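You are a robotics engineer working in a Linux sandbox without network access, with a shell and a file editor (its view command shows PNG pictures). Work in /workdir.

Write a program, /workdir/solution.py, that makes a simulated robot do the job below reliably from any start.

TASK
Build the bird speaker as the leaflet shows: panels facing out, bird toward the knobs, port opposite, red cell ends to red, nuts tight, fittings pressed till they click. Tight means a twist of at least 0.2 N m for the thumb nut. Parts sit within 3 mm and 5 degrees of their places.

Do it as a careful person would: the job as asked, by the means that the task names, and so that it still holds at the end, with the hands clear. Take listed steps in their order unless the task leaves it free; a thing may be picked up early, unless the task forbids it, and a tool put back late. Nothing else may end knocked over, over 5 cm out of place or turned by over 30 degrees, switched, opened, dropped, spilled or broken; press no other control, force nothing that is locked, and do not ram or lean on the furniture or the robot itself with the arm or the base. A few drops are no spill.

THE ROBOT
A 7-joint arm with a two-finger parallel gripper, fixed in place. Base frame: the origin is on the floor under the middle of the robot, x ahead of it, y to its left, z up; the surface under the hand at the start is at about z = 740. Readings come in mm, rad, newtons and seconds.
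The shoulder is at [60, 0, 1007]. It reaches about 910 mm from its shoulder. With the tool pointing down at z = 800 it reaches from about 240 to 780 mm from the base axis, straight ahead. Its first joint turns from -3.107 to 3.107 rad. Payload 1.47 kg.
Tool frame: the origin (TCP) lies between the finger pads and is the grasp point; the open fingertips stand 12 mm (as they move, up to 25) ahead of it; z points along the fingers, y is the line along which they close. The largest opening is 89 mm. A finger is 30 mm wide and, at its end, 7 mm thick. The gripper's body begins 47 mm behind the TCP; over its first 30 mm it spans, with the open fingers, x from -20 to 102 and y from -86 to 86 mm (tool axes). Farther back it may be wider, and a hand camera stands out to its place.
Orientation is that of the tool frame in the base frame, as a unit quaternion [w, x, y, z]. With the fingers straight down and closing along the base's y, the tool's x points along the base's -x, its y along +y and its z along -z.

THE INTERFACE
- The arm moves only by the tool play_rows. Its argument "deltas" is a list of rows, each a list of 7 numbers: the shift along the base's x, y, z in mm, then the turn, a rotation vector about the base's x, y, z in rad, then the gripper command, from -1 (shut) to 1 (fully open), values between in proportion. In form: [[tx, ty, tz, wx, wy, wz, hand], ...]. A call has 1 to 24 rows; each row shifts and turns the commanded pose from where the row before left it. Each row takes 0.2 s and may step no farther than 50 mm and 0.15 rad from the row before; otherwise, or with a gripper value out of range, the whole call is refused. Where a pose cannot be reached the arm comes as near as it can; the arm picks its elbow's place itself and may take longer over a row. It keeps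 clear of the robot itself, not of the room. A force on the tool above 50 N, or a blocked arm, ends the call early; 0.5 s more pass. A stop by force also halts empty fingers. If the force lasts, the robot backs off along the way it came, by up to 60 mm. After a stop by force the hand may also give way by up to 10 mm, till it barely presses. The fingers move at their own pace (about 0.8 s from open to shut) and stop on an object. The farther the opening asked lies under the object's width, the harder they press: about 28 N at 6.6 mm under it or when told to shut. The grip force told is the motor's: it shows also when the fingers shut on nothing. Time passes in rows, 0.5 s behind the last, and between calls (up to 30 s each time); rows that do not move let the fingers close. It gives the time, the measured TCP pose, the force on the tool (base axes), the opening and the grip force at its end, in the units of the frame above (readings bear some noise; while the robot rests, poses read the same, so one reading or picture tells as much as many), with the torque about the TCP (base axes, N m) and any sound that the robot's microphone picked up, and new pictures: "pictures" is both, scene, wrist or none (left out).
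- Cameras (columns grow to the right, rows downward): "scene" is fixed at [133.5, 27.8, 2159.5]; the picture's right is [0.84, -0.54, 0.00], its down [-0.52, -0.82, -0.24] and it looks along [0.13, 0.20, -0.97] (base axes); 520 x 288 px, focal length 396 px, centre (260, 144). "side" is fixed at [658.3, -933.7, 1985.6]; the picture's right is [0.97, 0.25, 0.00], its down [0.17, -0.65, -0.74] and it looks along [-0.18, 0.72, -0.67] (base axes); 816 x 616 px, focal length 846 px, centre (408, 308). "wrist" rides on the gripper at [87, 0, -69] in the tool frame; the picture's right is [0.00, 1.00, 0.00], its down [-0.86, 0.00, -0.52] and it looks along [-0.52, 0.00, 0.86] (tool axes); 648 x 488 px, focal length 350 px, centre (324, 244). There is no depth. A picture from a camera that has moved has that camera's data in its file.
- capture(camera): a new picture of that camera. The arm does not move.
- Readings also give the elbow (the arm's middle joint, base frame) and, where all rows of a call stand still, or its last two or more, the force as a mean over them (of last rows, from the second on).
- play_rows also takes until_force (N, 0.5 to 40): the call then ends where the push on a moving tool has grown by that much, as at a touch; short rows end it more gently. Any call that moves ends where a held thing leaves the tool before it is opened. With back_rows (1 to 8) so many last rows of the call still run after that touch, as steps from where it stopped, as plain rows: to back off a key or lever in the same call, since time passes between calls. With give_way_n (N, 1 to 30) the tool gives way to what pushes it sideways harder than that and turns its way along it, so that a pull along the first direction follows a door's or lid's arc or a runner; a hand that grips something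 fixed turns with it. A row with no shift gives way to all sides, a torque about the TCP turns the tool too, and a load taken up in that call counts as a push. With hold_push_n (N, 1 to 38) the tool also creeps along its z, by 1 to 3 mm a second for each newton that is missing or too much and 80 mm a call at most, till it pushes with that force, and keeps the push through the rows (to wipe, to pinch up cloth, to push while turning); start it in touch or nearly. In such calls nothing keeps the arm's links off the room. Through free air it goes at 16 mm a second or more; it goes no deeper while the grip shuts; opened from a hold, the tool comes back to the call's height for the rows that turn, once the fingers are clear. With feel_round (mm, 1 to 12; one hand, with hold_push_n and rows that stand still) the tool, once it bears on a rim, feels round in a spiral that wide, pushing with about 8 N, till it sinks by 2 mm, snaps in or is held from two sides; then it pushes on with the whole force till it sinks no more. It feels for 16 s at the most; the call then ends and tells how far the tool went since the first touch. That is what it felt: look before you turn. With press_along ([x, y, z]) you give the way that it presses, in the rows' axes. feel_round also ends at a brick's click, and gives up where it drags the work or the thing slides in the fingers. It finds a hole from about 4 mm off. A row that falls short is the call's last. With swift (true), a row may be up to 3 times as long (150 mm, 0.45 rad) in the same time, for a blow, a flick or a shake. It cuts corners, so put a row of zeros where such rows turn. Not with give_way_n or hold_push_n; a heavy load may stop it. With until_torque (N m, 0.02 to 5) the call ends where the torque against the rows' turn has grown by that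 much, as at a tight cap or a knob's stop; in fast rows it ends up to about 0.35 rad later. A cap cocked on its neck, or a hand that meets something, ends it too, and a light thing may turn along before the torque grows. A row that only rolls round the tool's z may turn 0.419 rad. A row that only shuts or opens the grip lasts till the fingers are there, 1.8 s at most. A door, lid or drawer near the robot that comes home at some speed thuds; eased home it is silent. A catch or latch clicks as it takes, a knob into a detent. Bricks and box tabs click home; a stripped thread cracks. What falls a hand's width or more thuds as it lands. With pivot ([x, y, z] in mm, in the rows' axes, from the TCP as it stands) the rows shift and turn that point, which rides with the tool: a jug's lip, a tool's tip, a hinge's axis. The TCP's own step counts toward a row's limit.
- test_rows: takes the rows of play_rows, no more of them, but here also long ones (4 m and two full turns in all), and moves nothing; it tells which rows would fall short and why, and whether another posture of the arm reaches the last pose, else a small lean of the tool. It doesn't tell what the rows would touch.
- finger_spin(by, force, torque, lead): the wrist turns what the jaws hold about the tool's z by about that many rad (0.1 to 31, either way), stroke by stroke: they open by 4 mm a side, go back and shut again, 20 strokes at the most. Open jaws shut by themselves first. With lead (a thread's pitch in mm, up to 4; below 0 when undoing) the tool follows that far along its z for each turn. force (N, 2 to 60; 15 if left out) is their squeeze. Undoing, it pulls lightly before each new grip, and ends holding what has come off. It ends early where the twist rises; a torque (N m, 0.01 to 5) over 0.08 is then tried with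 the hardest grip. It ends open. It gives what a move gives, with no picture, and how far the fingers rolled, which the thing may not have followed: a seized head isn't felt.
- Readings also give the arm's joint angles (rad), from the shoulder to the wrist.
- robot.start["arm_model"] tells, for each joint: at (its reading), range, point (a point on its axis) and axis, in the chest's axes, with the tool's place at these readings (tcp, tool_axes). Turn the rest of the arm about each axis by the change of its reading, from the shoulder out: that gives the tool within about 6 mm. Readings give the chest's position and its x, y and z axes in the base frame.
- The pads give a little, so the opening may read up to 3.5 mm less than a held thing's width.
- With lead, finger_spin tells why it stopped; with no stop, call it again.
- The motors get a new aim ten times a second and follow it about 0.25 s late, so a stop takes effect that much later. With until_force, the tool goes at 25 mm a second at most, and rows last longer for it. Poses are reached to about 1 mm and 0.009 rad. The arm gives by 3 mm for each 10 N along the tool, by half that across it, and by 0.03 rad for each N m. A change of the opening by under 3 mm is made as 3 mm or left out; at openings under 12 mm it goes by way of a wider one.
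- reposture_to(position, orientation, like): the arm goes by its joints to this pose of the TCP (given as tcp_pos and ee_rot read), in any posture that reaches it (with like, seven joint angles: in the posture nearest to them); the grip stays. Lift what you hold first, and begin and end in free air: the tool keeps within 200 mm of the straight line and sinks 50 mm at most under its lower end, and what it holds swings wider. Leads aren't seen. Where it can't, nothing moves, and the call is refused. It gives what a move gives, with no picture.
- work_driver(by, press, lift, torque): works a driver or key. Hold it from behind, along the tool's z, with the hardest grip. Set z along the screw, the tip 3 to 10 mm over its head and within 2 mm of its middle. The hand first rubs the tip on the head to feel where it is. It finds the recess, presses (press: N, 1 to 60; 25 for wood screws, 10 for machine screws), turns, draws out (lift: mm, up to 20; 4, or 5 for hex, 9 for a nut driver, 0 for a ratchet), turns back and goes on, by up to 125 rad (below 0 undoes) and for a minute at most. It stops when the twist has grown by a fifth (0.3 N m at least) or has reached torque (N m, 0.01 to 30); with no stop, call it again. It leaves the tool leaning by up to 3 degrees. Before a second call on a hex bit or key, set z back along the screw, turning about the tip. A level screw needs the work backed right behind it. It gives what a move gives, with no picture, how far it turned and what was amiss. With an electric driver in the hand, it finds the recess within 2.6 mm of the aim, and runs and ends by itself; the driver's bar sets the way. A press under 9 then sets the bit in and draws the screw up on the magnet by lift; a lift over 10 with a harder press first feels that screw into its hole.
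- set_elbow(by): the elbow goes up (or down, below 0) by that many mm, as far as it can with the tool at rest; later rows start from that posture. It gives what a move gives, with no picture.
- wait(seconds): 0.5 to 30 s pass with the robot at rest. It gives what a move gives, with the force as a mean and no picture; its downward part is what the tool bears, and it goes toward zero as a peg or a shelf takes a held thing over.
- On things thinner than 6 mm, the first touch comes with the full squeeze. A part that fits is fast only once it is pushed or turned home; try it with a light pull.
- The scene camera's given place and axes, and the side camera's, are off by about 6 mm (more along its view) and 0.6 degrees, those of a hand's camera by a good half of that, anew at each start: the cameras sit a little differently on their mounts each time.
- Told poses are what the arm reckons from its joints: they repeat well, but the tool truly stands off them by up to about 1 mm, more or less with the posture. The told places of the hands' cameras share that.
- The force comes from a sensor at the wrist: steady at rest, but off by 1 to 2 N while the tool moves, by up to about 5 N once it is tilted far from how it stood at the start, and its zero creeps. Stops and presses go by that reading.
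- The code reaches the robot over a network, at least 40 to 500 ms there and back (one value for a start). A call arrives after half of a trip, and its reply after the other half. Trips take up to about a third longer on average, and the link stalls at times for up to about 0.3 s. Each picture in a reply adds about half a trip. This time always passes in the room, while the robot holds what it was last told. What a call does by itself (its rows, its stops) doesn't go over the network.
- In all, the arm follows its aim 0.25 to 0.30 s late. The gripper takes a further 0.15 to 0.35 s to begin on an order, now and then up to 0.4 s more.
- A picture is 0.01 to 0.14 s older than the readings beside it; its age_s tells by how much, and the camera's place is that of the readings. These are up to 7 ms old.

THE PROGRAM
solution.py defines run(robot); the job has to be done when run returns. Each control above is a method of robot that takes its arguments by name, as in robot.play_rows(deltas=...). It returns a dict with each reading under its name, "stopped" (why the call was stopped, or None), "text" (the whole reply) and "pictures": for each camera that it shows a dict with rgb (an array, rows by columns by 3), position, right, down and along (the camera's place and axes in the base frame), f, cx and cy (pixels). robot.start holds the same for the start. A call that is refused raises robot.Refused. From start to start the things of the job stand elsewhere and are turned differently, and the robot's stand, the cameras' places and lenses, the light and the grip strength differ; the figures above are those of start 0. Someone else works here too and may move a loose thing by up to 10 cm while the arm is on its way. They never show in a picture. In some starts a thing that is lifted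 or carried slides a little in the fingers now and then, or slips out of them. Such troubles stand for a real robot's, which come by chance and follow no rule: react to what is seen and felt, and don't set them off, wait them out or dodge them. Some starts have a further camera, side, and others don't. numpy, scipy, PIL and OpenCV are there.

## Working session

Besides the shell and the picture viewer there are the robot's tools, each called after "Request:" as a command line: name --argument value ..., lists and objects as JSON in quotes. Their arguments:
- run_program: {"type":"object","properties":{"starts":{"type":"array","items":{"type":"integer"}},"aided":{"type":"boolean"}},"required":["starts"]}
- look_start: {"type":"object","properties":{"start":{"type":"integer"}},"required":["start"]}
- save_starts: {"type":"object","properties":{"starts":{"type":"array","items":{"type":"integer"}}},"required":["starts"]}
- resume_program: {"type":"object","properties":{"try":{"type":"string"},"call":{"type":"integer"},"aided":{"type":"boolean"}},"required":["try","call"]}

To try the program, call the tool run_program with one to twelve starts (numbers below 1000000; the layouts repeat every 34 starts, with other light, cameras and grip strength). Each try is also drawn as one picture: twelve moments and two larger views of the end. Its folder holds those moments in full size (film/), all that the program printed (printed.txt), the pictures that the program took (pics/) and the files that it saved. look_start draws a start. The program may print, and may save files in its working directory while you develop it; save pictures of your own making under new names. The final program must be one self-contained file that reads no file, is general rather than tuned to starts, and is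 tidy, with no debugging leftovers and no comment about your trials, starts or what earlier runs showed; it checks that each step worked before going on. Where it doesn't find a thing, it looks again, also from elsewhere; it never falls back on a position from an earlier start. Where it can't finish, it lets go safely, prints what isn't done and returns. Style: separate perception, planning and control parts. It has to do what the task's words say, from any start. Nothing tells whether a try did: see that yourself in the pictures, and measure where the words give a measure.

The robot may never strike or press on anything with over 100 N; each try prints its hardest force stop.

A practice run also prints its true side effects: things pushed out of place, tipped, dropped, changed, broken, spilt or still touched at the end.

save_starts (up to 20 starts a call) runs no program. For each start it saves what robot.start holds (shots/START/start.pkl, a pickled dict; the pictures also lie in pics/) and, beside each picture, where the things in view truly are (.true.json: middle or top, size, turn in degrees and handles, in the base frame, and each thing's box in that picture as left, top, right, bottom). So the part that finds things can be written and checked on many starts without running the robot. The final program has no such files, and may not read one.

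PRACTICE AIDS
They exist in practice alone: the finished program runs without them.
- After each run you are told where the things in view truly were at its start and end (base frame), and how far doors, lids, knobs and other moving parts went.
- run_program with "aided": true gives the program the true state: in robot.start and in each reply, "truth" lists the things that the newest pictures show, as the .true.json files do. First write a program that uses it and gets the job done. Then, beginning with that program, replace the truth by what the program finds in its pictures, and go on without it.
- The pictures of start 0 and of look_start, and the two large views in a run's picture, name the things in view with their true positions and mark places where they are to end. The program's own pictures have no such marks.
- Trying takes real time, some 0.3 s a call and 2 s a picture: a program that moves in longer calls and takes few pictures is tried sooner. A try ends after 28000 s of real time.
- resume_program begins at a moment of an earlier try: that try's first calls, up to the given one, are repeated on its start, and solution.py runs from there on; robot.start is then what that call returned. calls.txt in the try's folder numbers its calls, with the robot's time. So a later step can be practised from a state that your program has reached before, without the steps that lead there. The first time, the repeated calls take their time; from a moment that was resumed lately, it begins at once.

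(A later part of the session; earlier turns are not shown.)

View /workdir/v/leaf.png

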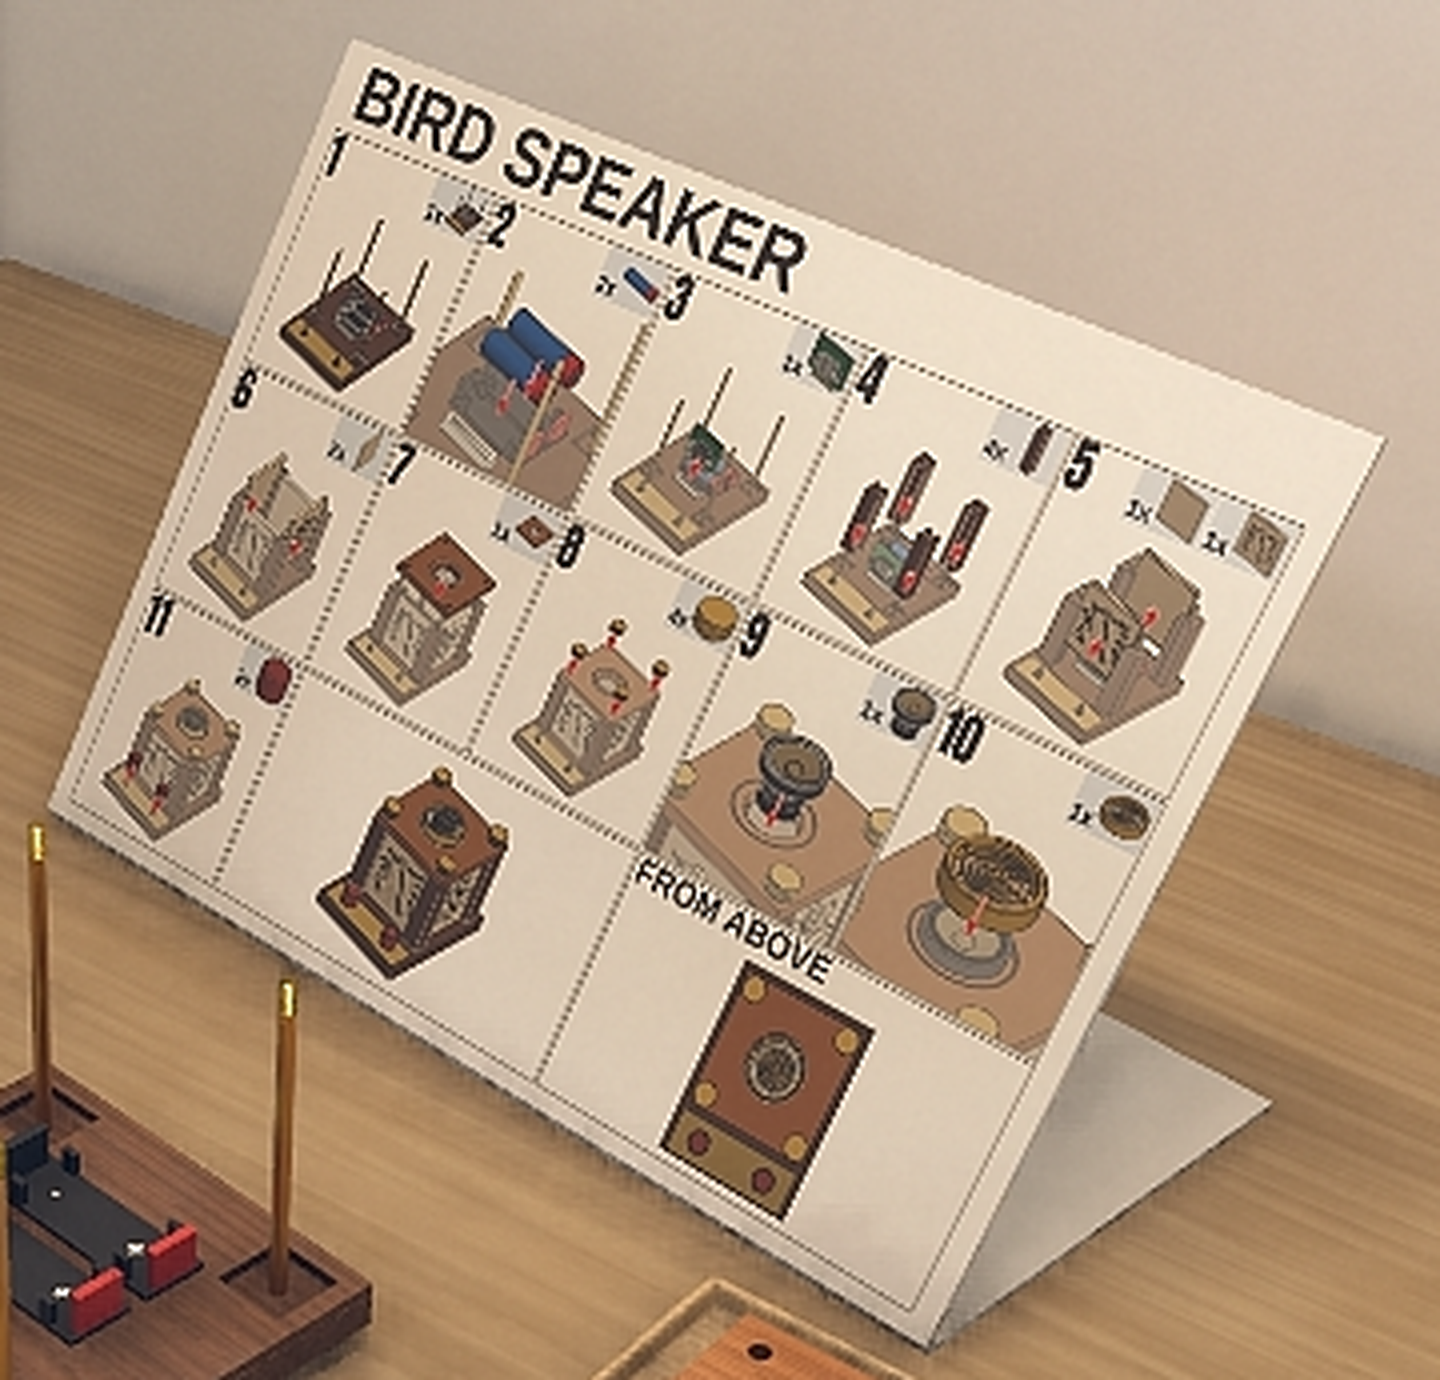

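```bash
cd /workdir; mkdir -p dev; cat > dev/xlib.py <<'E'
import numpy as np, pickle, json
from scipy.spatial.transform import Rotation as Rot
def quat2R(q): return Rot.from_quat([q[1],q[2],q[3],q[0]]).as_matrix()
def R2quat(R):
    x,y,z,w=Rot.from_matrix(R).as_quat(); return [float(w),float(x),float(y),float(z)]
def Rz(a): return Rot.from_rotvec([0,0,a]).as_matrix()
DOWN=np.diag([-1.,1,-1])
CAM=np.array([87.,0,-69])
def toolR(yaw,pitch=0.):
    """yaw: heading in which the camera looks; pitch>0 raises the look toward the horizon"""
    return Rz(yaw)@Rot.from_rotvec([0,-pitch,0]).as_matrix()@DOWN
class X:
    def __init__(s,robot):
        s.r=robot; s.o=robot.start; s.hand=1.; s.log=[]
    @property
    def p(s): return np.array(s.o['tcp_pos'])
    @property
    def R(s): return quat2R(s.o['ee_rot'])
    def rows(s,rows,**k):
        s.o=s.r.play_rows(deltas=[[float(v) for v in r] for r in rows],**k); return s.o
    def go(s,p,R=None,step=45,**k):
        R=s.R if R is None else R
        d=np.array(p)-s.p; w=Rot.from_matrix(R@s.R.T).as_rotvec()
        n=int(max(1,np.ceil(np.linalg.norm(d)/step),np.ceil(np.linalg.norm(w)/.14)))
        rows=[[*(d/n),*(w/n),s.hand]]*n
        while rows:
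            s.rows(rows[:24],**k); rows=rows[24:]
        print('go',np.round(p,1),'->',s.o['tcp_pos'],'rot err',np.round(np.linalg.norm(Rot.from_matrix(R@s.R.T).as_rotvec()),4),s.o['stopped'],s.o['joint angles'],s.o['force'])
    def look(s,target,dist,yaw,elev_down):
        """camera at dist from target, looking along heading yaw, elev_down degrees under the horizon"""
        R=toolR(yaw,np.radians(58.75-elev_down))
        a=R@np.array([-.5188,0,.8549])
        return np.array(target)-a*dist-R@CAM,R
    def snap(s,name,cam='wrist'):
        o=s.r.capture(camera=cam)
        s.log.append(dict(name=name,pic=o['pictures'][cam],truth=o.get('truth'),p=s.p,R=s.R,j=s.o['joint angles']))
        return o
    def save(s,fn='log.pkl'): pickle.dump(s.log,open(fn,'wb'))
E
cat > dev/e1.py <<'E'
def run(robot):
    x=X(robot)
    print(robot.start.keys())
    T={t['name']:t for t in robot.start['truth']} if isinstance(robot.start['truth'],list) else robot.start['truth']
    print(robot.start['truth'])
    P=np.array(T['speaker plinth']['centre']); 
    a=np.radians(45)
    x.go([200,350,1080],toolR(a))
    o=x.snap('a'); print(o.keys(), o['text'])
    for yaw in (45,135):
        p,R=x.look([P[0],P[1],760],280,np.radians(yaw),80); x.go(p,R); x.snap('plinth')
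    p,R=x.look([P[0],P[1],760],260,np.radians(37),50); x.go(p,R); x.snap('plinth')
    print(x.o['text'])
    # leaflet
    L=P+np.array([.707,.707,0])*225; L[2]=860
    for dx,dz,dist in ((0,0,300),(-70,40,170),(70,40,170),(-70,-20,170),(70,-20,170)):
        p,R=x.look(L+np.array([.707,-.707,0])*dx+[0,0,dz],dist+20,a,35); p[2]=max(p[2],910); x.go(p,R); x.snap('leaf')
    x.go([250,400,1050],toolR(a))
    p,R=x.look([20,650,790],330,np.radians(47),70); x.go(p,R); x.snap('case')
    p,R=x.look([-40,590,846],200,np.radians(47),80); x.go(p,R); x.snap('case')
    p,R=x.look([40,630,800],230,np.radians(47),45); x.go(p,R); x.snap('case')
    p,R=x.look([100,690,800],220,np.radians(47),55); x.go(p,R); x.snap('case')
    p,R=x.look([40,630,800],230,np.radians(137),60); x.go(p,R); x.snap('case')
    x.go([250,400,1050],toolR(a))
    p,R=x.look([460,200,750],330,np.radians(44),80); x.go(p,R); x.snap('fit')
    p,R=x.look([380,190,750],190,np.radians(44),60); x.go(p,R); x.snap('fit')
    p,R=x.look([520,170,750],190,np.radians(44),50); x.go(p,R); x.snap('fit')
    p,R=x.look([470,280,750],190,np.radians(44),50); x.go(p,R); x.snap('fit')
    p,R=x.look([400,200,750],190,np.radians(-46),50); x.go(p,R); x.snap('fit')
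    x.snap('side','side')
    x.save()
E
cat dev/xlib.py dev/e1.py > solution.py
```

```text
(no output)
```

Request:
run_program --starts '[1]' --aided true

```text
start 1: the program ran to its end; ended at 58 s after 41 calls; force stops 0; side effects: none; picture: runs/002_start1/film.png
truly, at the start (base frame, mm): speaker plinth middle [237.0, 409.0, 809.0], turned -53.0 degrees; corner post middle [-97.0, 618.0, 796.0], turned -43.0 degrees; corner post middle [-54.0, 576.0, 796.0], turned 47.0 degrees; corner post middle [2.0, 589.0, 796.0], turned -45.0 degrees; corner post middle [34.0, 494.0, 796.0], turned -43.0 degrees; bird panel middle [-7.0, 670.0, 793.0], turned -43.0 degrees; port panel middle [84.0, 591.0, 793.0], turned -43.0 degrees; rosette panel middle [55.0, 735.0, 793.0], turned -43.0 degrees; rosette panel middle [142.0, 652.0, 793.0], turned -43.0 degrees; top board middle [474.0, 285.0, 761.0], turned -46.0 degrees; small loudspeaker middle [581.0, 228.0, 764.0], turned -46.0 degrees; brass grille middle [528.0, 175.0, 752.0], turned -46.0 degrees; amplifier card middle [363.0, 238.0, 771.0], turned -46.0 degrees; battery cell middle [432.0, 189.0, 755.0], turned -46.0 degrees; wooden knob middle [484.0, 124.0, 754.0], turned -46.0 degrees; battery cell middle [407.0, 165.0, 755.0], turned -46.0 degrees
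truly, at the end (base frame, mm): speaker plinth middle [237.0, 409.0, 809.0], turned -53.0 degrees; corner post middle [-97.0, 618.0, 796.0], turned -43.0 degrees; corner post middle [-54.0, 576.0, 796.0], turned 47.0 degrees; corner post middle [2.0, 589.0, 796.0], turned -45.0 degrees; corner post middle [34.0, 494.0, 796.0], turned -43.0 degrees; bird panel middle [-7.0, 670.0, 793.0], turned -43.0 degrees; port panel middle [84.0, 591.0, 793.0], turned -43.0 degrees; rosette panel middle [55.0, 735.0, 793.0], turned -43.0 degrees; rosette panel middle [142.0, 652.0, 793.0], turned -43.0 degrees; top board middle [474.0, 285.0, 761.0], turned -46.0 degrees; small loudspeaker middle [581.0, 228.0, 764.0], turned -46.0 degrees; brass grille middle [528.0, 175.0, 752.0], turned -46.0 degrees; amplifier card middle [363.0, 238.0, 771.0], turned -46.0 degrees; battery cell middle [432.0, 189.0, 755.0], turned -46.0 degrees; wooden knob middle [484.0, 124.0, 754.0], turned -46.0 degrees; battery cell middle [407.0, 165.0, 755.0], turned -46.0 degrees
ow a turn about the tool's z of: [4.538, -1.396]
chest position: [0.1, -0.2, 1007.0]
chest axes: [[1.0, 0.0, -0.0001], [0.0, 1.0, 0.0001], [0.0001, -0.0001, 1.0]]
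go [ 286.7  458.7 1015.4] -> [286.3, 460.1, 1015.9] rot err 0.0093 None [0.012, 1.555, 2.175, 2.077, -1.677, 1.974, -1.948] [-1.5, 0.5, -1.0]
go [312.5 583.5 980.9] -> [312.0, 583.0, 979.9] rot err 0.0059 None [0.288, 1.52, 2.002, 1.681, -1.866, 1.819, -2.053] [-1.3, 0.8, -1.2]
go [411.5 484.5 980.9] -> [411.7, 484.2, 981.1] rot err 0.006 None [-0.049, 1.611, 2.066, 1.859, -1.826, 1.817, -2.239] [-0.7, 0.9, -1.3]
go [312.5 583.5 920.9] -> [313.3, 583.5, 920.4] rot err 0.01 None [0.246, 1.609, 1.92, 1.759, -1.943, 1.758, -2.023] [-0.7, 0.4, -1.3]
go [411.5 484.5 920.9] -> [409.9, 483.9, 920.9] rot err 0.0053 None [-0.105, 1.693, 1.96, 1.948, -1.906, 1.744, -2.211] [-1.2, 0.5, -0.7]
go [ 250  400 1050] -> [251.2, 400.5, 1050.2] rot err 0.0031 None [0.084, 1.442, 2.255, 1.806, -1.23, 2.187, -1.883] [0.0, -0.1, 0.3]
go [  -8.   620.  1015.4] -> [-7.6, 619.5, 1015.6] rot err 0.0116 None [1.215, 1.218, 1.805, 0.686, -1.304, 2.066, -1.909] [1.1, -0.1, 1.1]
go [-25.4 605.6 947.1] -> [-26.7, 605.7, 946.8] rot err 0.0025 None [1.122, 1.367, 1.808, 0.843, -1.197, 2.005, -1.834] [1.0, -0.7, 1.0]
go [ -2.1 584.9 916.3] -> [-2.0, 584.8, 916.5] rot err 0.0087 None [0.737, 1.361, 1.782, 1.709, -1.58, 1.759, -1.517] [-1.0, 0.4, -0.7]
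go [ 76.2 664.5 917. ] -> [75.9, 664.2, 916.8] rot err 0.0097 None [0.927, 1.379, 1.751, 1.115, -1.539, 1.801, -1.911] [-0.6, 0.2, -0.1]
go [ 61.6 609.9 928.3] -> [64.4, 621.4, 927.3] rot err 0.3204 None [0.822, 1.419, 1.848, 1.3, -1.501, 1.883, -3.061] [-0.6, 0.1, 0.0]
go [ 250  400 1050] -> [250.9, 400.1, 1049.8] rot err 0.0075 None [0.031, 1.372, 2.203, 1.813, -1.176, 2.115, -1.904] [-0.2, 0.1, -0.2]
go [459.1 199.1 979.1] -> [459.0, 200.3, 979.1] rot err 0.0059 None [-0.353, 1.536, 2.135, 1.576, -1.264, 2.445, -2.492] [1.2, -0.6, 0.8]
go [373.1 183.4 843.7] -> [373.4, 183.4, 843.6] rot err 0.0027 None [-0.935, 1.726, 1.871, 2.438, -1.424, 1.901, -2.403] [-0.1, -0.2, -0.1]
go [501.5 152.2 840.6] -> [502.0, 151.5, 840.5] rot err 0.0081 None [-1.018, 1.717, 1.815, 2.229, -1.597, 1.717, -2.721] [-0.7, 0.5, -0.5]
go [451.5 262.2 840.6] -> [451.0, 261.8, 840.5] rot err 0.0073 None [-0.757, 1.677, 1.798, 2.243, -1.618, 1.691, -2.45] [-0.8, 0.2, -0.4]
go [382.2 218.5 840.6] -> [382.1, 219.3, 840.1] rot err 0.0026 None [-0.771, 1.581, 1.827, 2.393, -1.487, 1.868, -0.726] [0.3, 0.4, -0.3]
```

```bash
cd /workdir; ls runs runs/002_start1 runs/002_start1/*/; head -c 6000 runs/002_start1/printed.txt; head -20 runs/002_start1/calls.txt
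```

```text
runs:
002_start1

runs/002_start1:
calls.txt
film
film.png
log.pkl
pics
printed.txt
solution.py

runs/002_start1/film/:
00_0s.png
01_8s.png
02_14s.png
03_21s.png
04_28s.png
05_34s.png
06_34s.png
07_41s.png
08_48s.png
09_53s.png
10_58s.png
11_58s.png

runs/002_start1/pics/:
000_scene.json
000_scene.png
000_side.json
000_side.png
000_wrist.json
000_wrist.png
002_wrist.json
002_wrist.png
004_wrist.json
004_wrist.png
007_wrist.json
007_wrist.png
009_wrist.json
009_wrist.png
012_wrist.json
012_wrist.png
014_wrist.json
014_wrist.png
016_wrist.json
016_wrist.png
019_wrist.json
019_wrist.png
021_wrist.json
021_wrist.png
025_wrist.json
025_wrist.png
027_wrist.json
027_wrist.png
029_wrist.json
029_wrist.png
032_wrist.json
032_wrist.png
034_wrist.json
034_wrist.png
038_wrist.json
038_wrist.png
041_wrist.json
041_wrist.png
043_wrist.json
043_wrist.png
045_wrist.json
045_wrist.png
048_wrist.json
048_wrist.png
049_side.json
049_side.png
dict_keys(['stopped', 'text', 't', 'tcp_pos', 'ee_rot', 'force', 'moment', 'width', 'grip_force', 'joint angles', 'elbow', 'chest position', 'chest axes', 'truth', 'pictures', 'arm_model'])
[{'name': 'speaker plinth', 'centre': [237.0, 409.0, 809.0], 'size': [154.0, 201.0, 139.0], 'yaw': -53.0, 'tilt': 0, 'foot_top_z': [740.0, 879.0]}, {'name': 'corner post', 'centre': [-97.0, 618.0, 796.0], 'size': [26.0, 26.0, 100.0], 'yaw': -43.0, 'tilt': 0, 'foot_top_z': [746.0, 846.0]}, {'name': 'corner post', 'centre': [-54.0, 576.0, 796.0], 'size': [26.0, 26.0, 100.0], 'yaw': 47.0, 'tilt': 0, 'foot_top_z': [746.0, 846.0]}, {'name': 'corner post', 'centre': [2.0, 589.0, 796.0], 'size': [26.0, 26.0, 100.0], 'yaw': -45.0, 'tilt': 0, 'foot_top_z': [746.0, 846.0]}, {'name': 'corner post', 'centre': [34.0, 494.0, 796.0], 'size': [26.0, 26.0, 100.0], 'yaw':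 -43.0, 'tilt': 0, 'foot_top_z': [746.0, 846.0]}, {'name': 'bird panel', 'centre': [-7.0, 670.0, 793.0], 'size': [97.0, 14.0, 94.0], 'yaw': -43.0, 'tilt': 6, 'foot_top_z': [745.0, 841.0]}, {'name': 'port panel', 'centre': [84.0, 591.0, 793.0], 'size': [97.0, 12.0, 94.0], 'yaw': -43.0, 'tilt': 0, 'foot_top_z': [746.0, 840.0]}, {'name': 'rosette panel', 'centre': [55.0, 735.0, 793.0], 'size': [97.0, 13.0, 94.0], 'yaw': -43.0, 'tilt': 0, 'foot_top_z': [746.0, 840.0]}, {'name': 'rosette panel', 'centre': [142.0, 652.0, 793.0], 'size': [97.0, 13.0, 94.0], 'yaw': -43.0, 'tilt': 0, 'foot_top_z': [746.0, 840.0]}, {'name': 'top board', 'centre': [474.0, 285.0, 761.0], 'size': [138.0, 138.0, 10.0], 'yaw': -46.0, 'tilt': 0, 'foot_top_z': [756.0, 766.0]}, {'name': 'small loudspeaker', 'centre': [581.0, 228.0, 764.0], 'size': [53.0, 53.0, 36.0], 'yaw': -46.0, 'tilt': 0, 'foot_top_z': [746.0, 782.0]}, {'name': 'brass grille', 'centre': [528.0, 175.0, 752.0], 'size': [60.0, 60.0, 13.0], 'yaw': -46.0, 'tilt': 0, 'foot_top_z': [746.0, 759.0]}, {'name': 'amplifier card', 'centre': [363.0, 238.0, 771.0], 'size': [60.0, 12.0, 51.0], 'yaw': -46.0, 'tilt': 2, 'foot_top_z': [746.0, 797.0]}, {'name': 'battery cell', 'centre': [432.0, 189.0, 755.0], 'size': [65.0, 18.0, 18.0], 'yaw': -46.0, 'tilt': 3, 'foot_top_z': [745.0, 765.0]}, {'name': 'wooden knob', 'centre': [484.0, 124.0, 754.0], 'size': [24.0, 24.0, 17.0], 'yaw': -46.0, 'tilt': 0, 'foot_top_z': [746.0, 763.0]}, {'name': 'battery cell', 'centre': [407.0, 165.0, 755.0], 'size': [65.0, 18.0, 18.0], 'yaw': -46.0, 'tilt': 3, 'foot_top_z': [745.0, 765.0]}]
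go [ 200  350 1080] -> [200.2, 349.6, 1079.0] rot err 0.0063 None [1.457, -0.351, -0.222, 2.061, -0.072, 1.428, -2.667] [-0.1, -0.5, -0.4]
dict_keys(['stopped', 'text', 'taken', 'truth', 'pictures']) taken
go [242.3 414.3 939.9] -> [243.3, 415.2, 941.0] rot err 0.0028 None [1.367, 0.265, -0.302, 1.766, 0.175, 1.482, -2.913] [1.4, -0.3, 0.8]
go [231.7 414.3 939.9] -> [232.4, 412.1, 938.8] rot err 0.2692 None [0.454, 1.78, 2.257, 1.792, -1.623, 2.642, -3.061] [0.2, 0.6, -0.6]
go [180.6 366.5 904.2] -> [180.3, 366.3, 905.1] rot err 0.0081 None [-0.093, 1.742, 2.065, 2.417, -1.47, 2.032, -1.513] [-0.4, 0.1, -0.3]
t: 12.0
tcp_pos: [180.3, 366.3, 905.1]
ee_rot: [0.069, -0.315, 0.946, 0.026]
force: [-0.4, 0.1, -0.3]
moment: [-0.01, -0.09, -0.01]
width: 88.8
grip_force: 0.1
joint angles: [-0.093, 1.742, 2.065, 2.417, -1.47, 2.032, -1.513]
elbow: [356.0, 19.2, 982.0]
joints allow a turn about the tool's z of: [4.538, -1.396]
chest position: [0.1, -0.2, 1007.0]
chest axes: [[1.0, 0.0, -0.0001], [0.0, 1.0, 0.0001], [0.0001, -0.0001, 1.0]]
go [ 286.7  458.7 1015.4] -> [286.3, 460.1, 1015.9] rot err 0.0093 None [0.012, 1.555, 2.175, 2.077, -1.677, 1.974, -1.948] [-1.5, 0.5, -1.0]
go [312.5 583.5 980.9] -> [312.0, 583.0, 979.9] rot err 0.0059 None [0.288, 1.52, 2.002, 1.681, -1.866, 1.819, -2.053] [-1.3, 0.8, -1.2]
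go [411.5 484.5 980.9] -> [411.7, 484.2, 981.1] rot err 0.006 None [-0.049, 1.611, 2.066, 1.859, -1.826, 1.817, -2.239] [-0.7, 0.9, -1.3]
go [312.5 583.5 920.9] -> [313.3, 583.5, 920.4] rot err 0.01 None [0.246, 1.609, 1.92, 1.759, -1.943, 1.758, -2.023] [-0.7, 0.4, -1.3]
go [411.5 484.5 920.9] -> [409.9, 483.9, 920.9] rot err 0.0053 None [-0.105, 1.693, 1.96, 1.948, -1.906, 1.744, -2.211] [-1.2, 0.5, -0.7]
go [ 250  400 1050] -> [251.2, 400.5, 1050.2] rot err 0.0031 None [0.084, 1.442, 2.255, 1.806, -1.23, 2.187, -1.883] [0.0, -0.1, 0.3]
go [  -8.   620.  1015.4] -> [-7.6, 619.5, 1015.6] rot err 0.0116 None [1.215, 1.218, 1.805, 0.686, -1.304, 2.066, -1.909] [1.1, -0.1, 1.1]
go [-25.4 605.6 947.1] -> [-26.7, 605.7, 946.8] rot err 0.0025 None [1.122, 1.367, 1.808, 0.843, -1.197, 2.005, -1.834] [1.0, -0.7, 1.0]
go [ -2.1 584.9 916.3] -> [-2.0, 584.8, 916.5] rot err 0.0087 None [0.737, 1.361, 1.782, 1.709, -1.58, 1.759, -1.517] [-1.0, 0.4, -0.7]
go [ 76.2 664.5 917. ] -> [75.9, 664.2, 916.8] rot err 0.0097 None [0.927, 1.379, 1.751, 1.115, -1.539, 1.801, -1.911] [-0.6, 0.2, -0.1]
go [ 61.6 609.9 928.3] -> [64.4, 621.4, 927.3] rot err 0.3204 None [0.822, 1.419, 1.848, 1.3, -1.501, 1.883, -3.061] [-0.6, 0.1, 0.0]
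go [ 250  400 1050] -> [250.9, 400.1, 1049.8] rot err 0.0075 None [0.031, 1.372, 2.203, 1.813, -1.176, 2.115, -1.904] [-0.2, 0.1, -0.2]
go [459.1 199.1 979.1] -> [459.0, 200.3, 979.1] rot err 0.0059 None [-0.353, 1.536, 2.135, 1.576, -1.264, 2.445, -2.492] [1.2, -0.6, 0.8]
go [373.1 183.4 843.7] -> [373.4, 183.4, 843.6] rot err 0.0027 None [-0.935, 1.726, 1.871, 2.438, -1.424, 1.901, -2.403] [-0.1, -0.2, -0.1]
go [501.5 152.2 840.6] -> [502.0, 151.5, 840.5] rot err 0.0081 None [-1.018, 1.717, 1.815, 2.229, -1.597, 1.717, -2.721] [-0.7, 0.5, -0.5]
go [451.5 262.2 840.6] -> [451.0, 261.8, 840.5] rot err 0.0073 None [-0.757, 1.677, 1.798, 2.243, -1.618, 1.691, -2.45] [-0.8, 0.2, -0.4]
go [382.2 218.5 840.6] -> [382.1, 219.3, 840.1] rot err 0.0026 None [-0.771, 1.581, 1.827, 2.393, -1.487, 1.868, -0.726] [0.3, 0.4, -0.3]
1 2.0 s play_rows
2 2.4 s capture
3 4.3 s play_rows
4 4.6 s capture
5 8.3 s play_rows
6 8.7 s capture
7 12.0 s play_rows
8 12.3 s capture
9 14.3 s play_rows
10 14.6 s capture
11 16.3 s play_rows
12 16.7 s capture
13 18.5 s play_rows
14 19.1 s capture
15 20.9 s play_rows
16 21.3 s capture
17 23.1 s play_rows
18 23.5 s capture
19 25.6 s play_rows
20 28.1 s play_rows
```

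View /workdir/runs/002_start1/film.png

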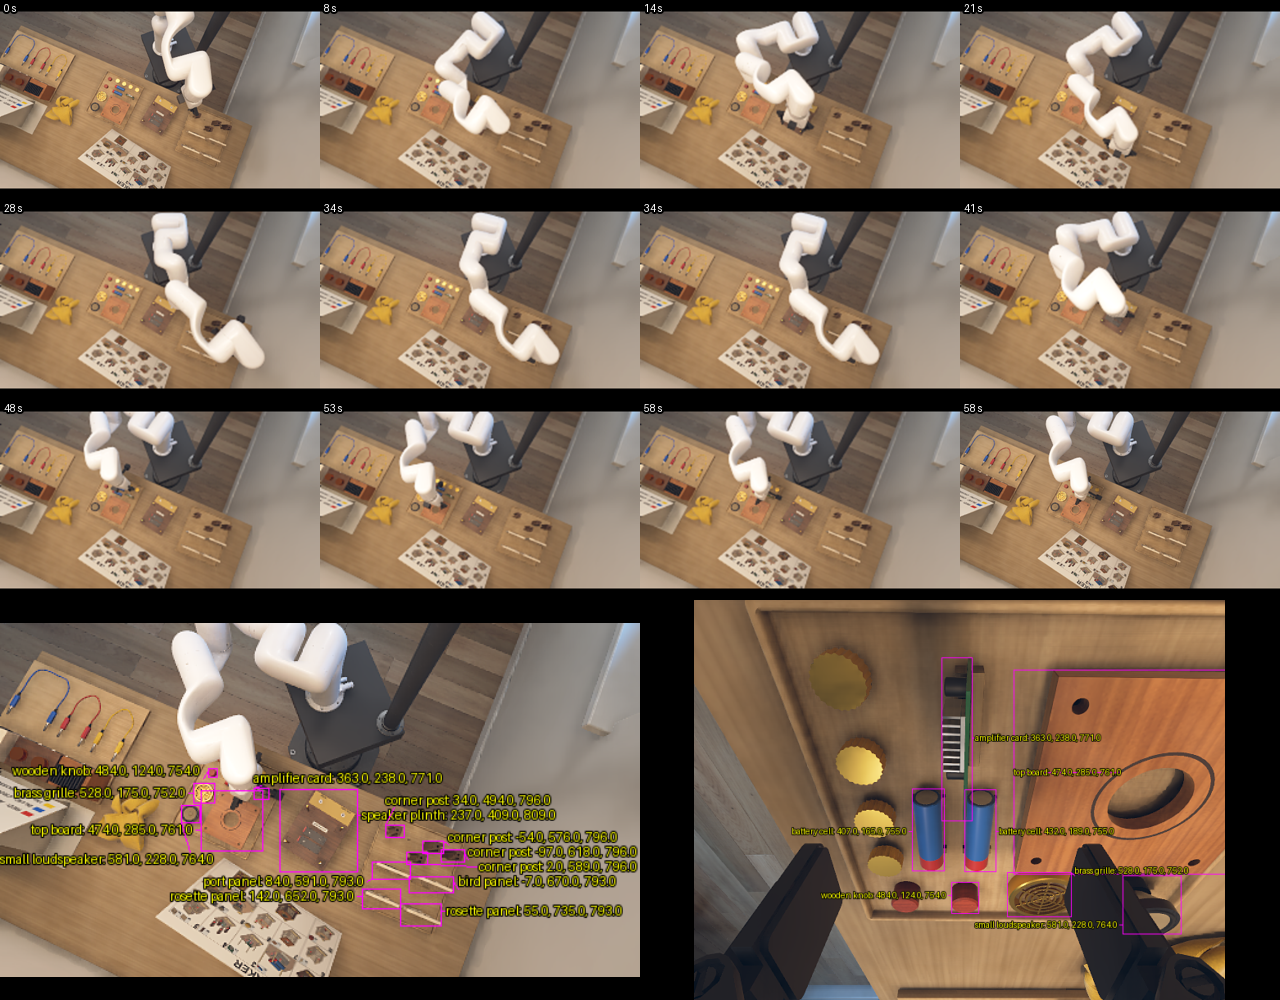

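```bash
cd /workdir; cat > dev/mont.py <<'E'
import sys
from PIL import Image, ImageDraw
def mont(files,out,cols=2,scale=1.5,rot=False,crop=None):
    ims=[Image.open(f).convert('RGB') for f in files]
    if crop: ims=[i.crop(crop) for i in ims]
    ims=[i.resize((int(i.width*scale),int(i.height*scale)),Image.LANCZOS) for i in ims]
    if rot: ims=[i.rotate(180) for i in ims]
    w=max(i.width for i in ims);h=max(i.height for i in ims)
    W=Image.new('RGB',(w*cols,h*((len(ims)+cols-1)//cols)))
    for k,i in enumerate(ims):
        W.paste(i,(k%cols*w,k//cols*h)); ImageDraw.Draw(W).text((k%cols*w+3,k//cols*h+3),files[k].split('/')[-1],fill=(0,255,0))
    W.save(out)
if __name__=='__main__':
    import argparse
    a=argparse.ArgumentParser(); a.add_argument('dir');a.add_argument('n',nargs='+');a.add_argument('-o',default='v/m.png');a.add_argument('-c',type=int,default=2);a.add_argument('-s',type=float,default=1.5);a.add_argument('-r',action='store_true');a.add_argument('--crop',type=int,nargs=4)
    a=a.parse_args()
    import glob
    fs=[sorted(glob.glob(f'{a.dir}/pics/{int(n):03d}_*.png'))[-1] for n in a.n]
    mont(fs,a.o,a.c,a.s,a.r,a.crop)
E
python3 dev/mont.py runs/002_start1 14 16 19 21 -r -o v/m1.png; python3 dev/mont.py runs/002_start1 2 4 7 9 -r -o v/m2.png
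```

```text
(no output)
```

View /workdir/v/m1.png

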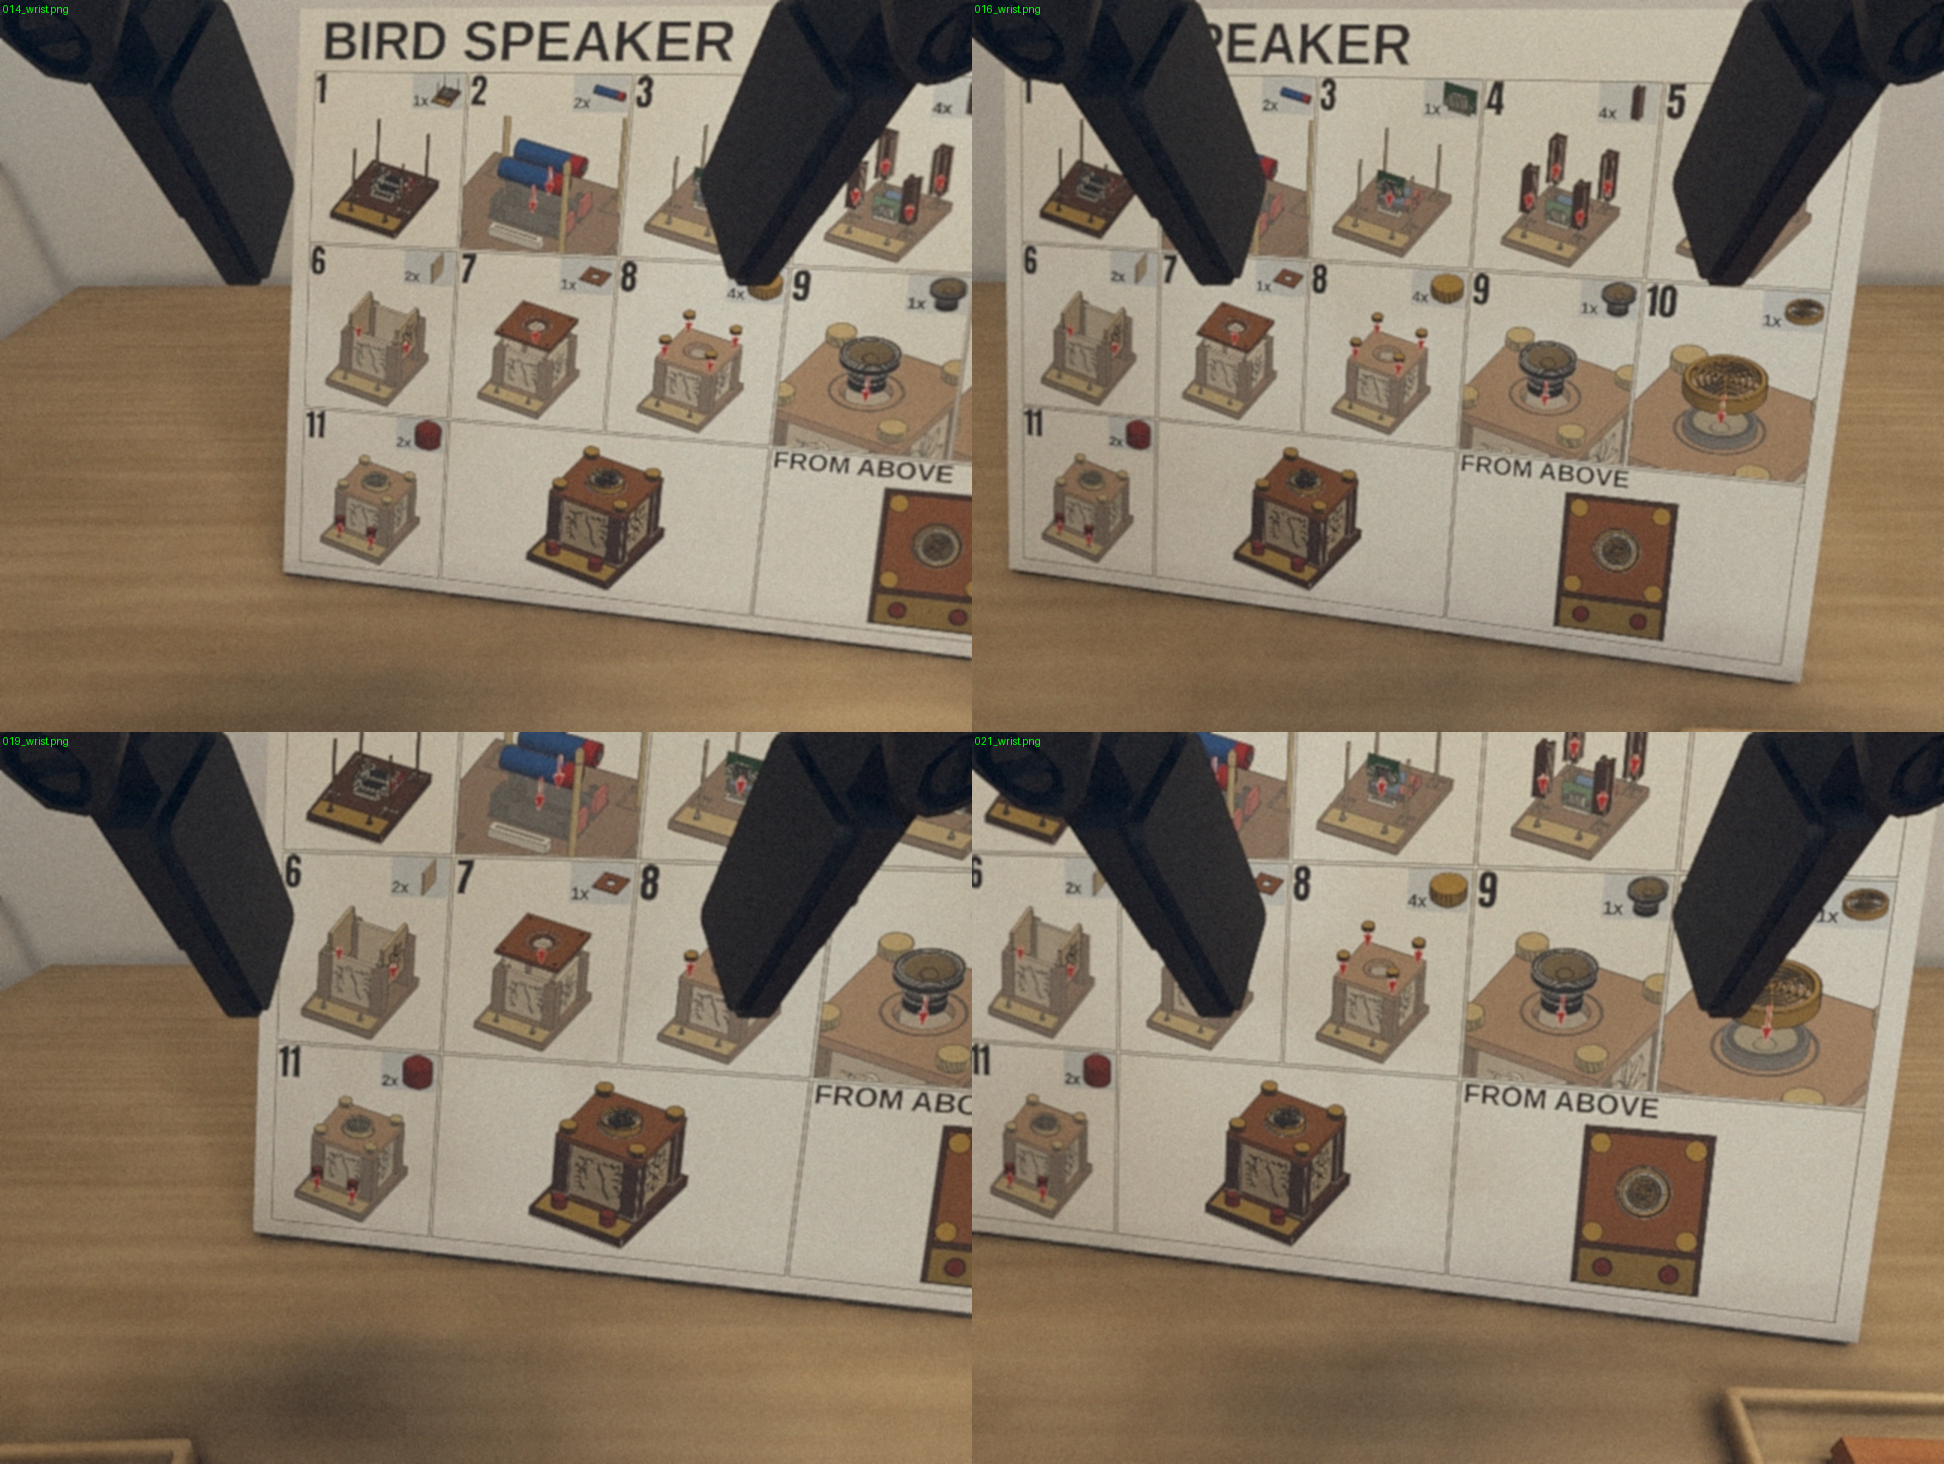

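View /workdir/v/m2.png

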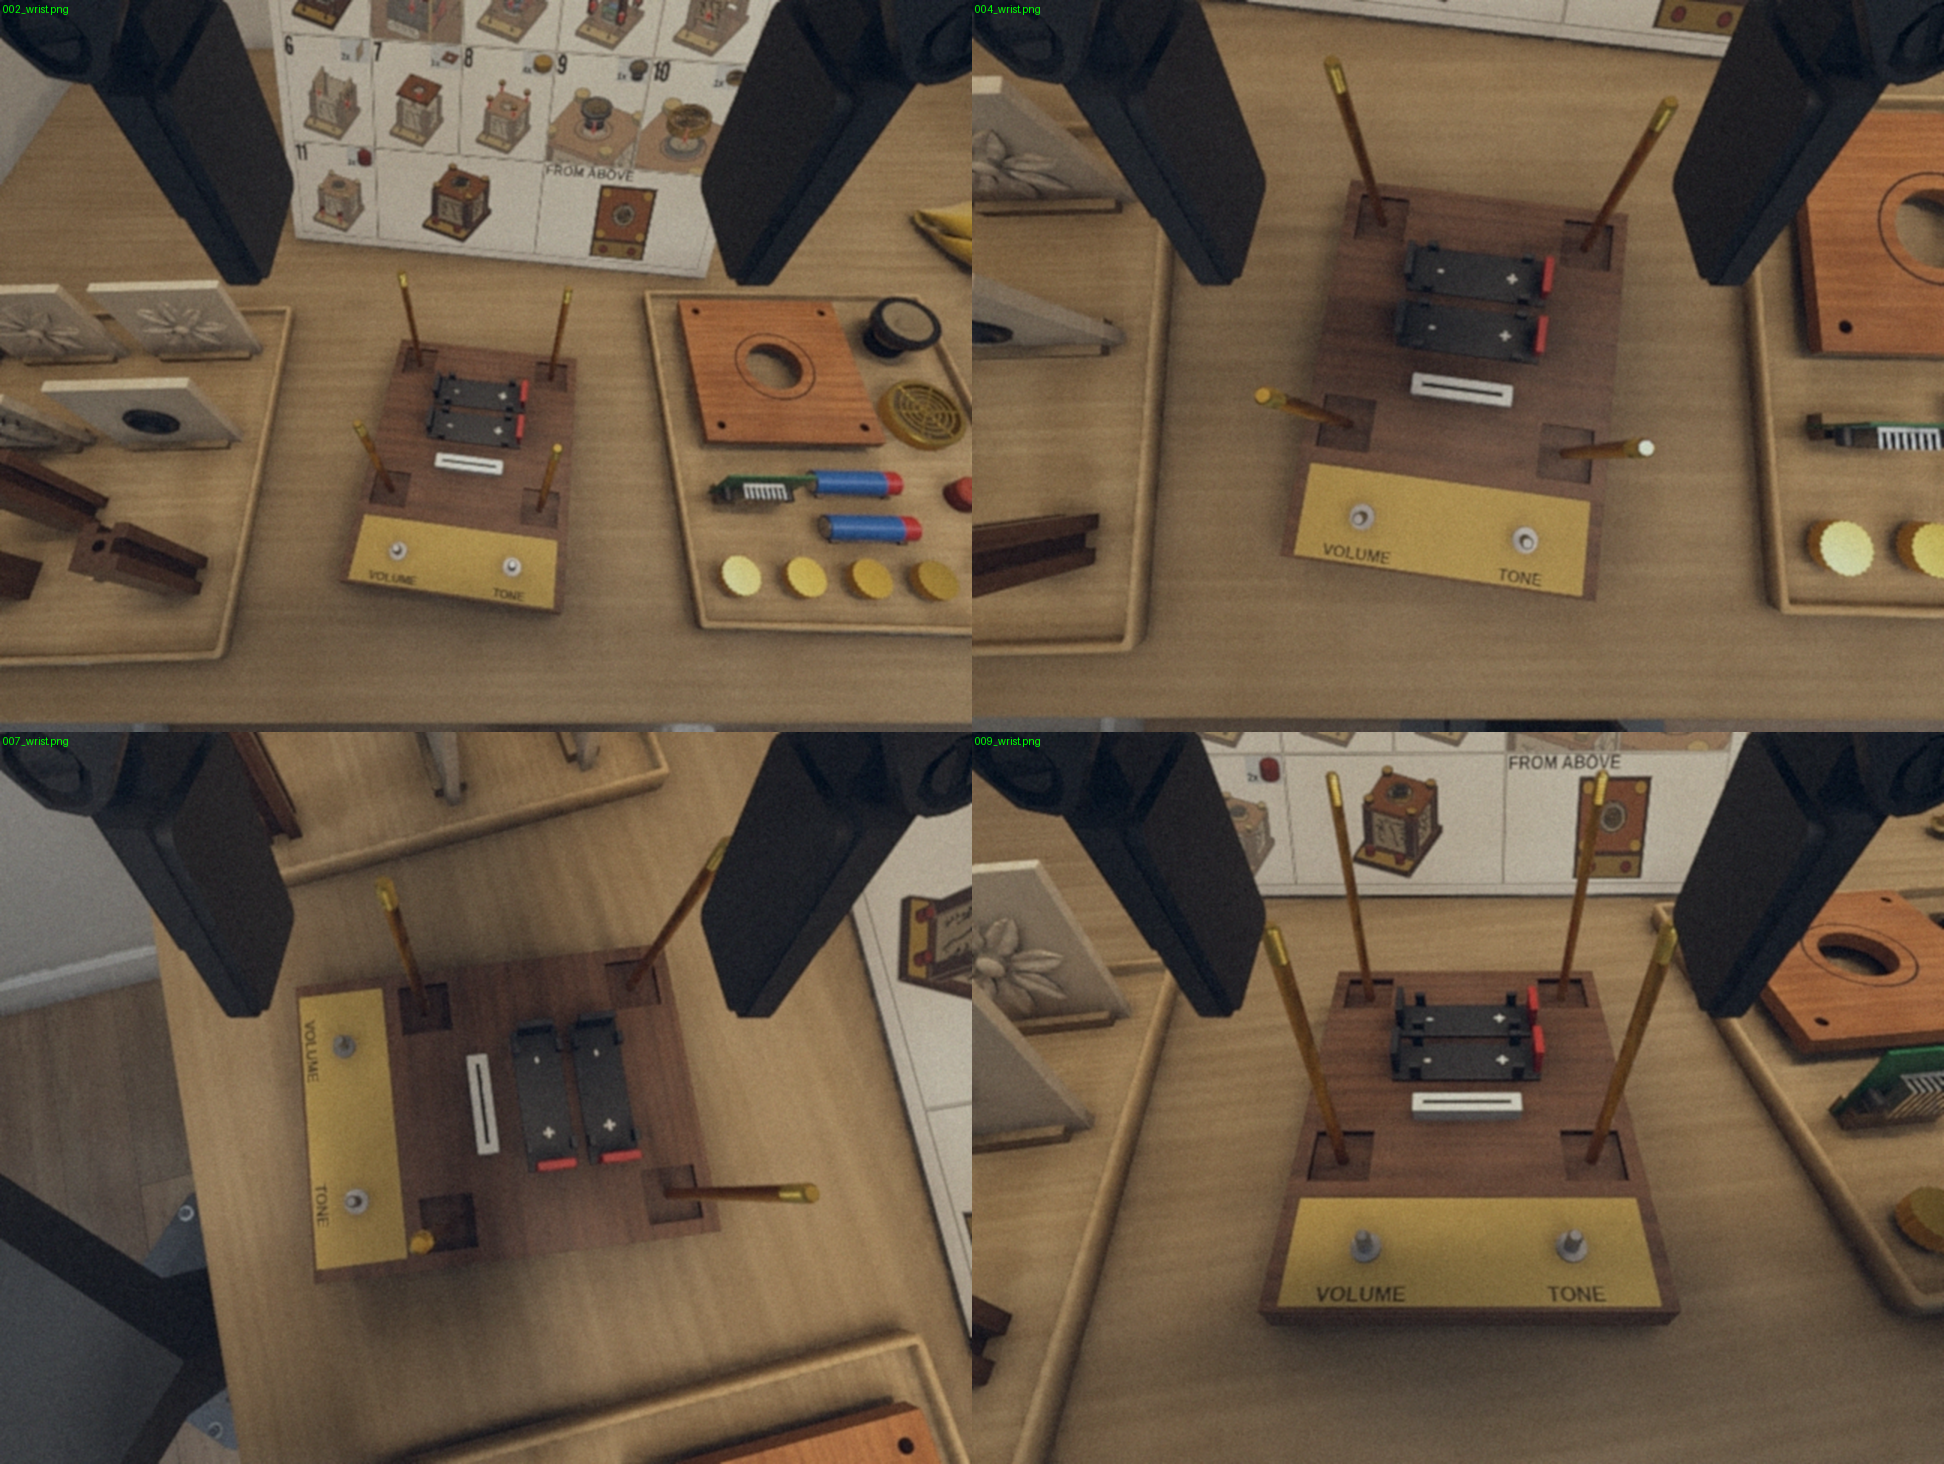

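```bash
cd /workdir; python3 dev/mont.py runs/002_start1 25 27 29 32 -r -o v/m1.png; python3 dev/mont.py runs/002_start1 38 41 43 45 -r -o v/m2.png
```

```text
(no output)
```

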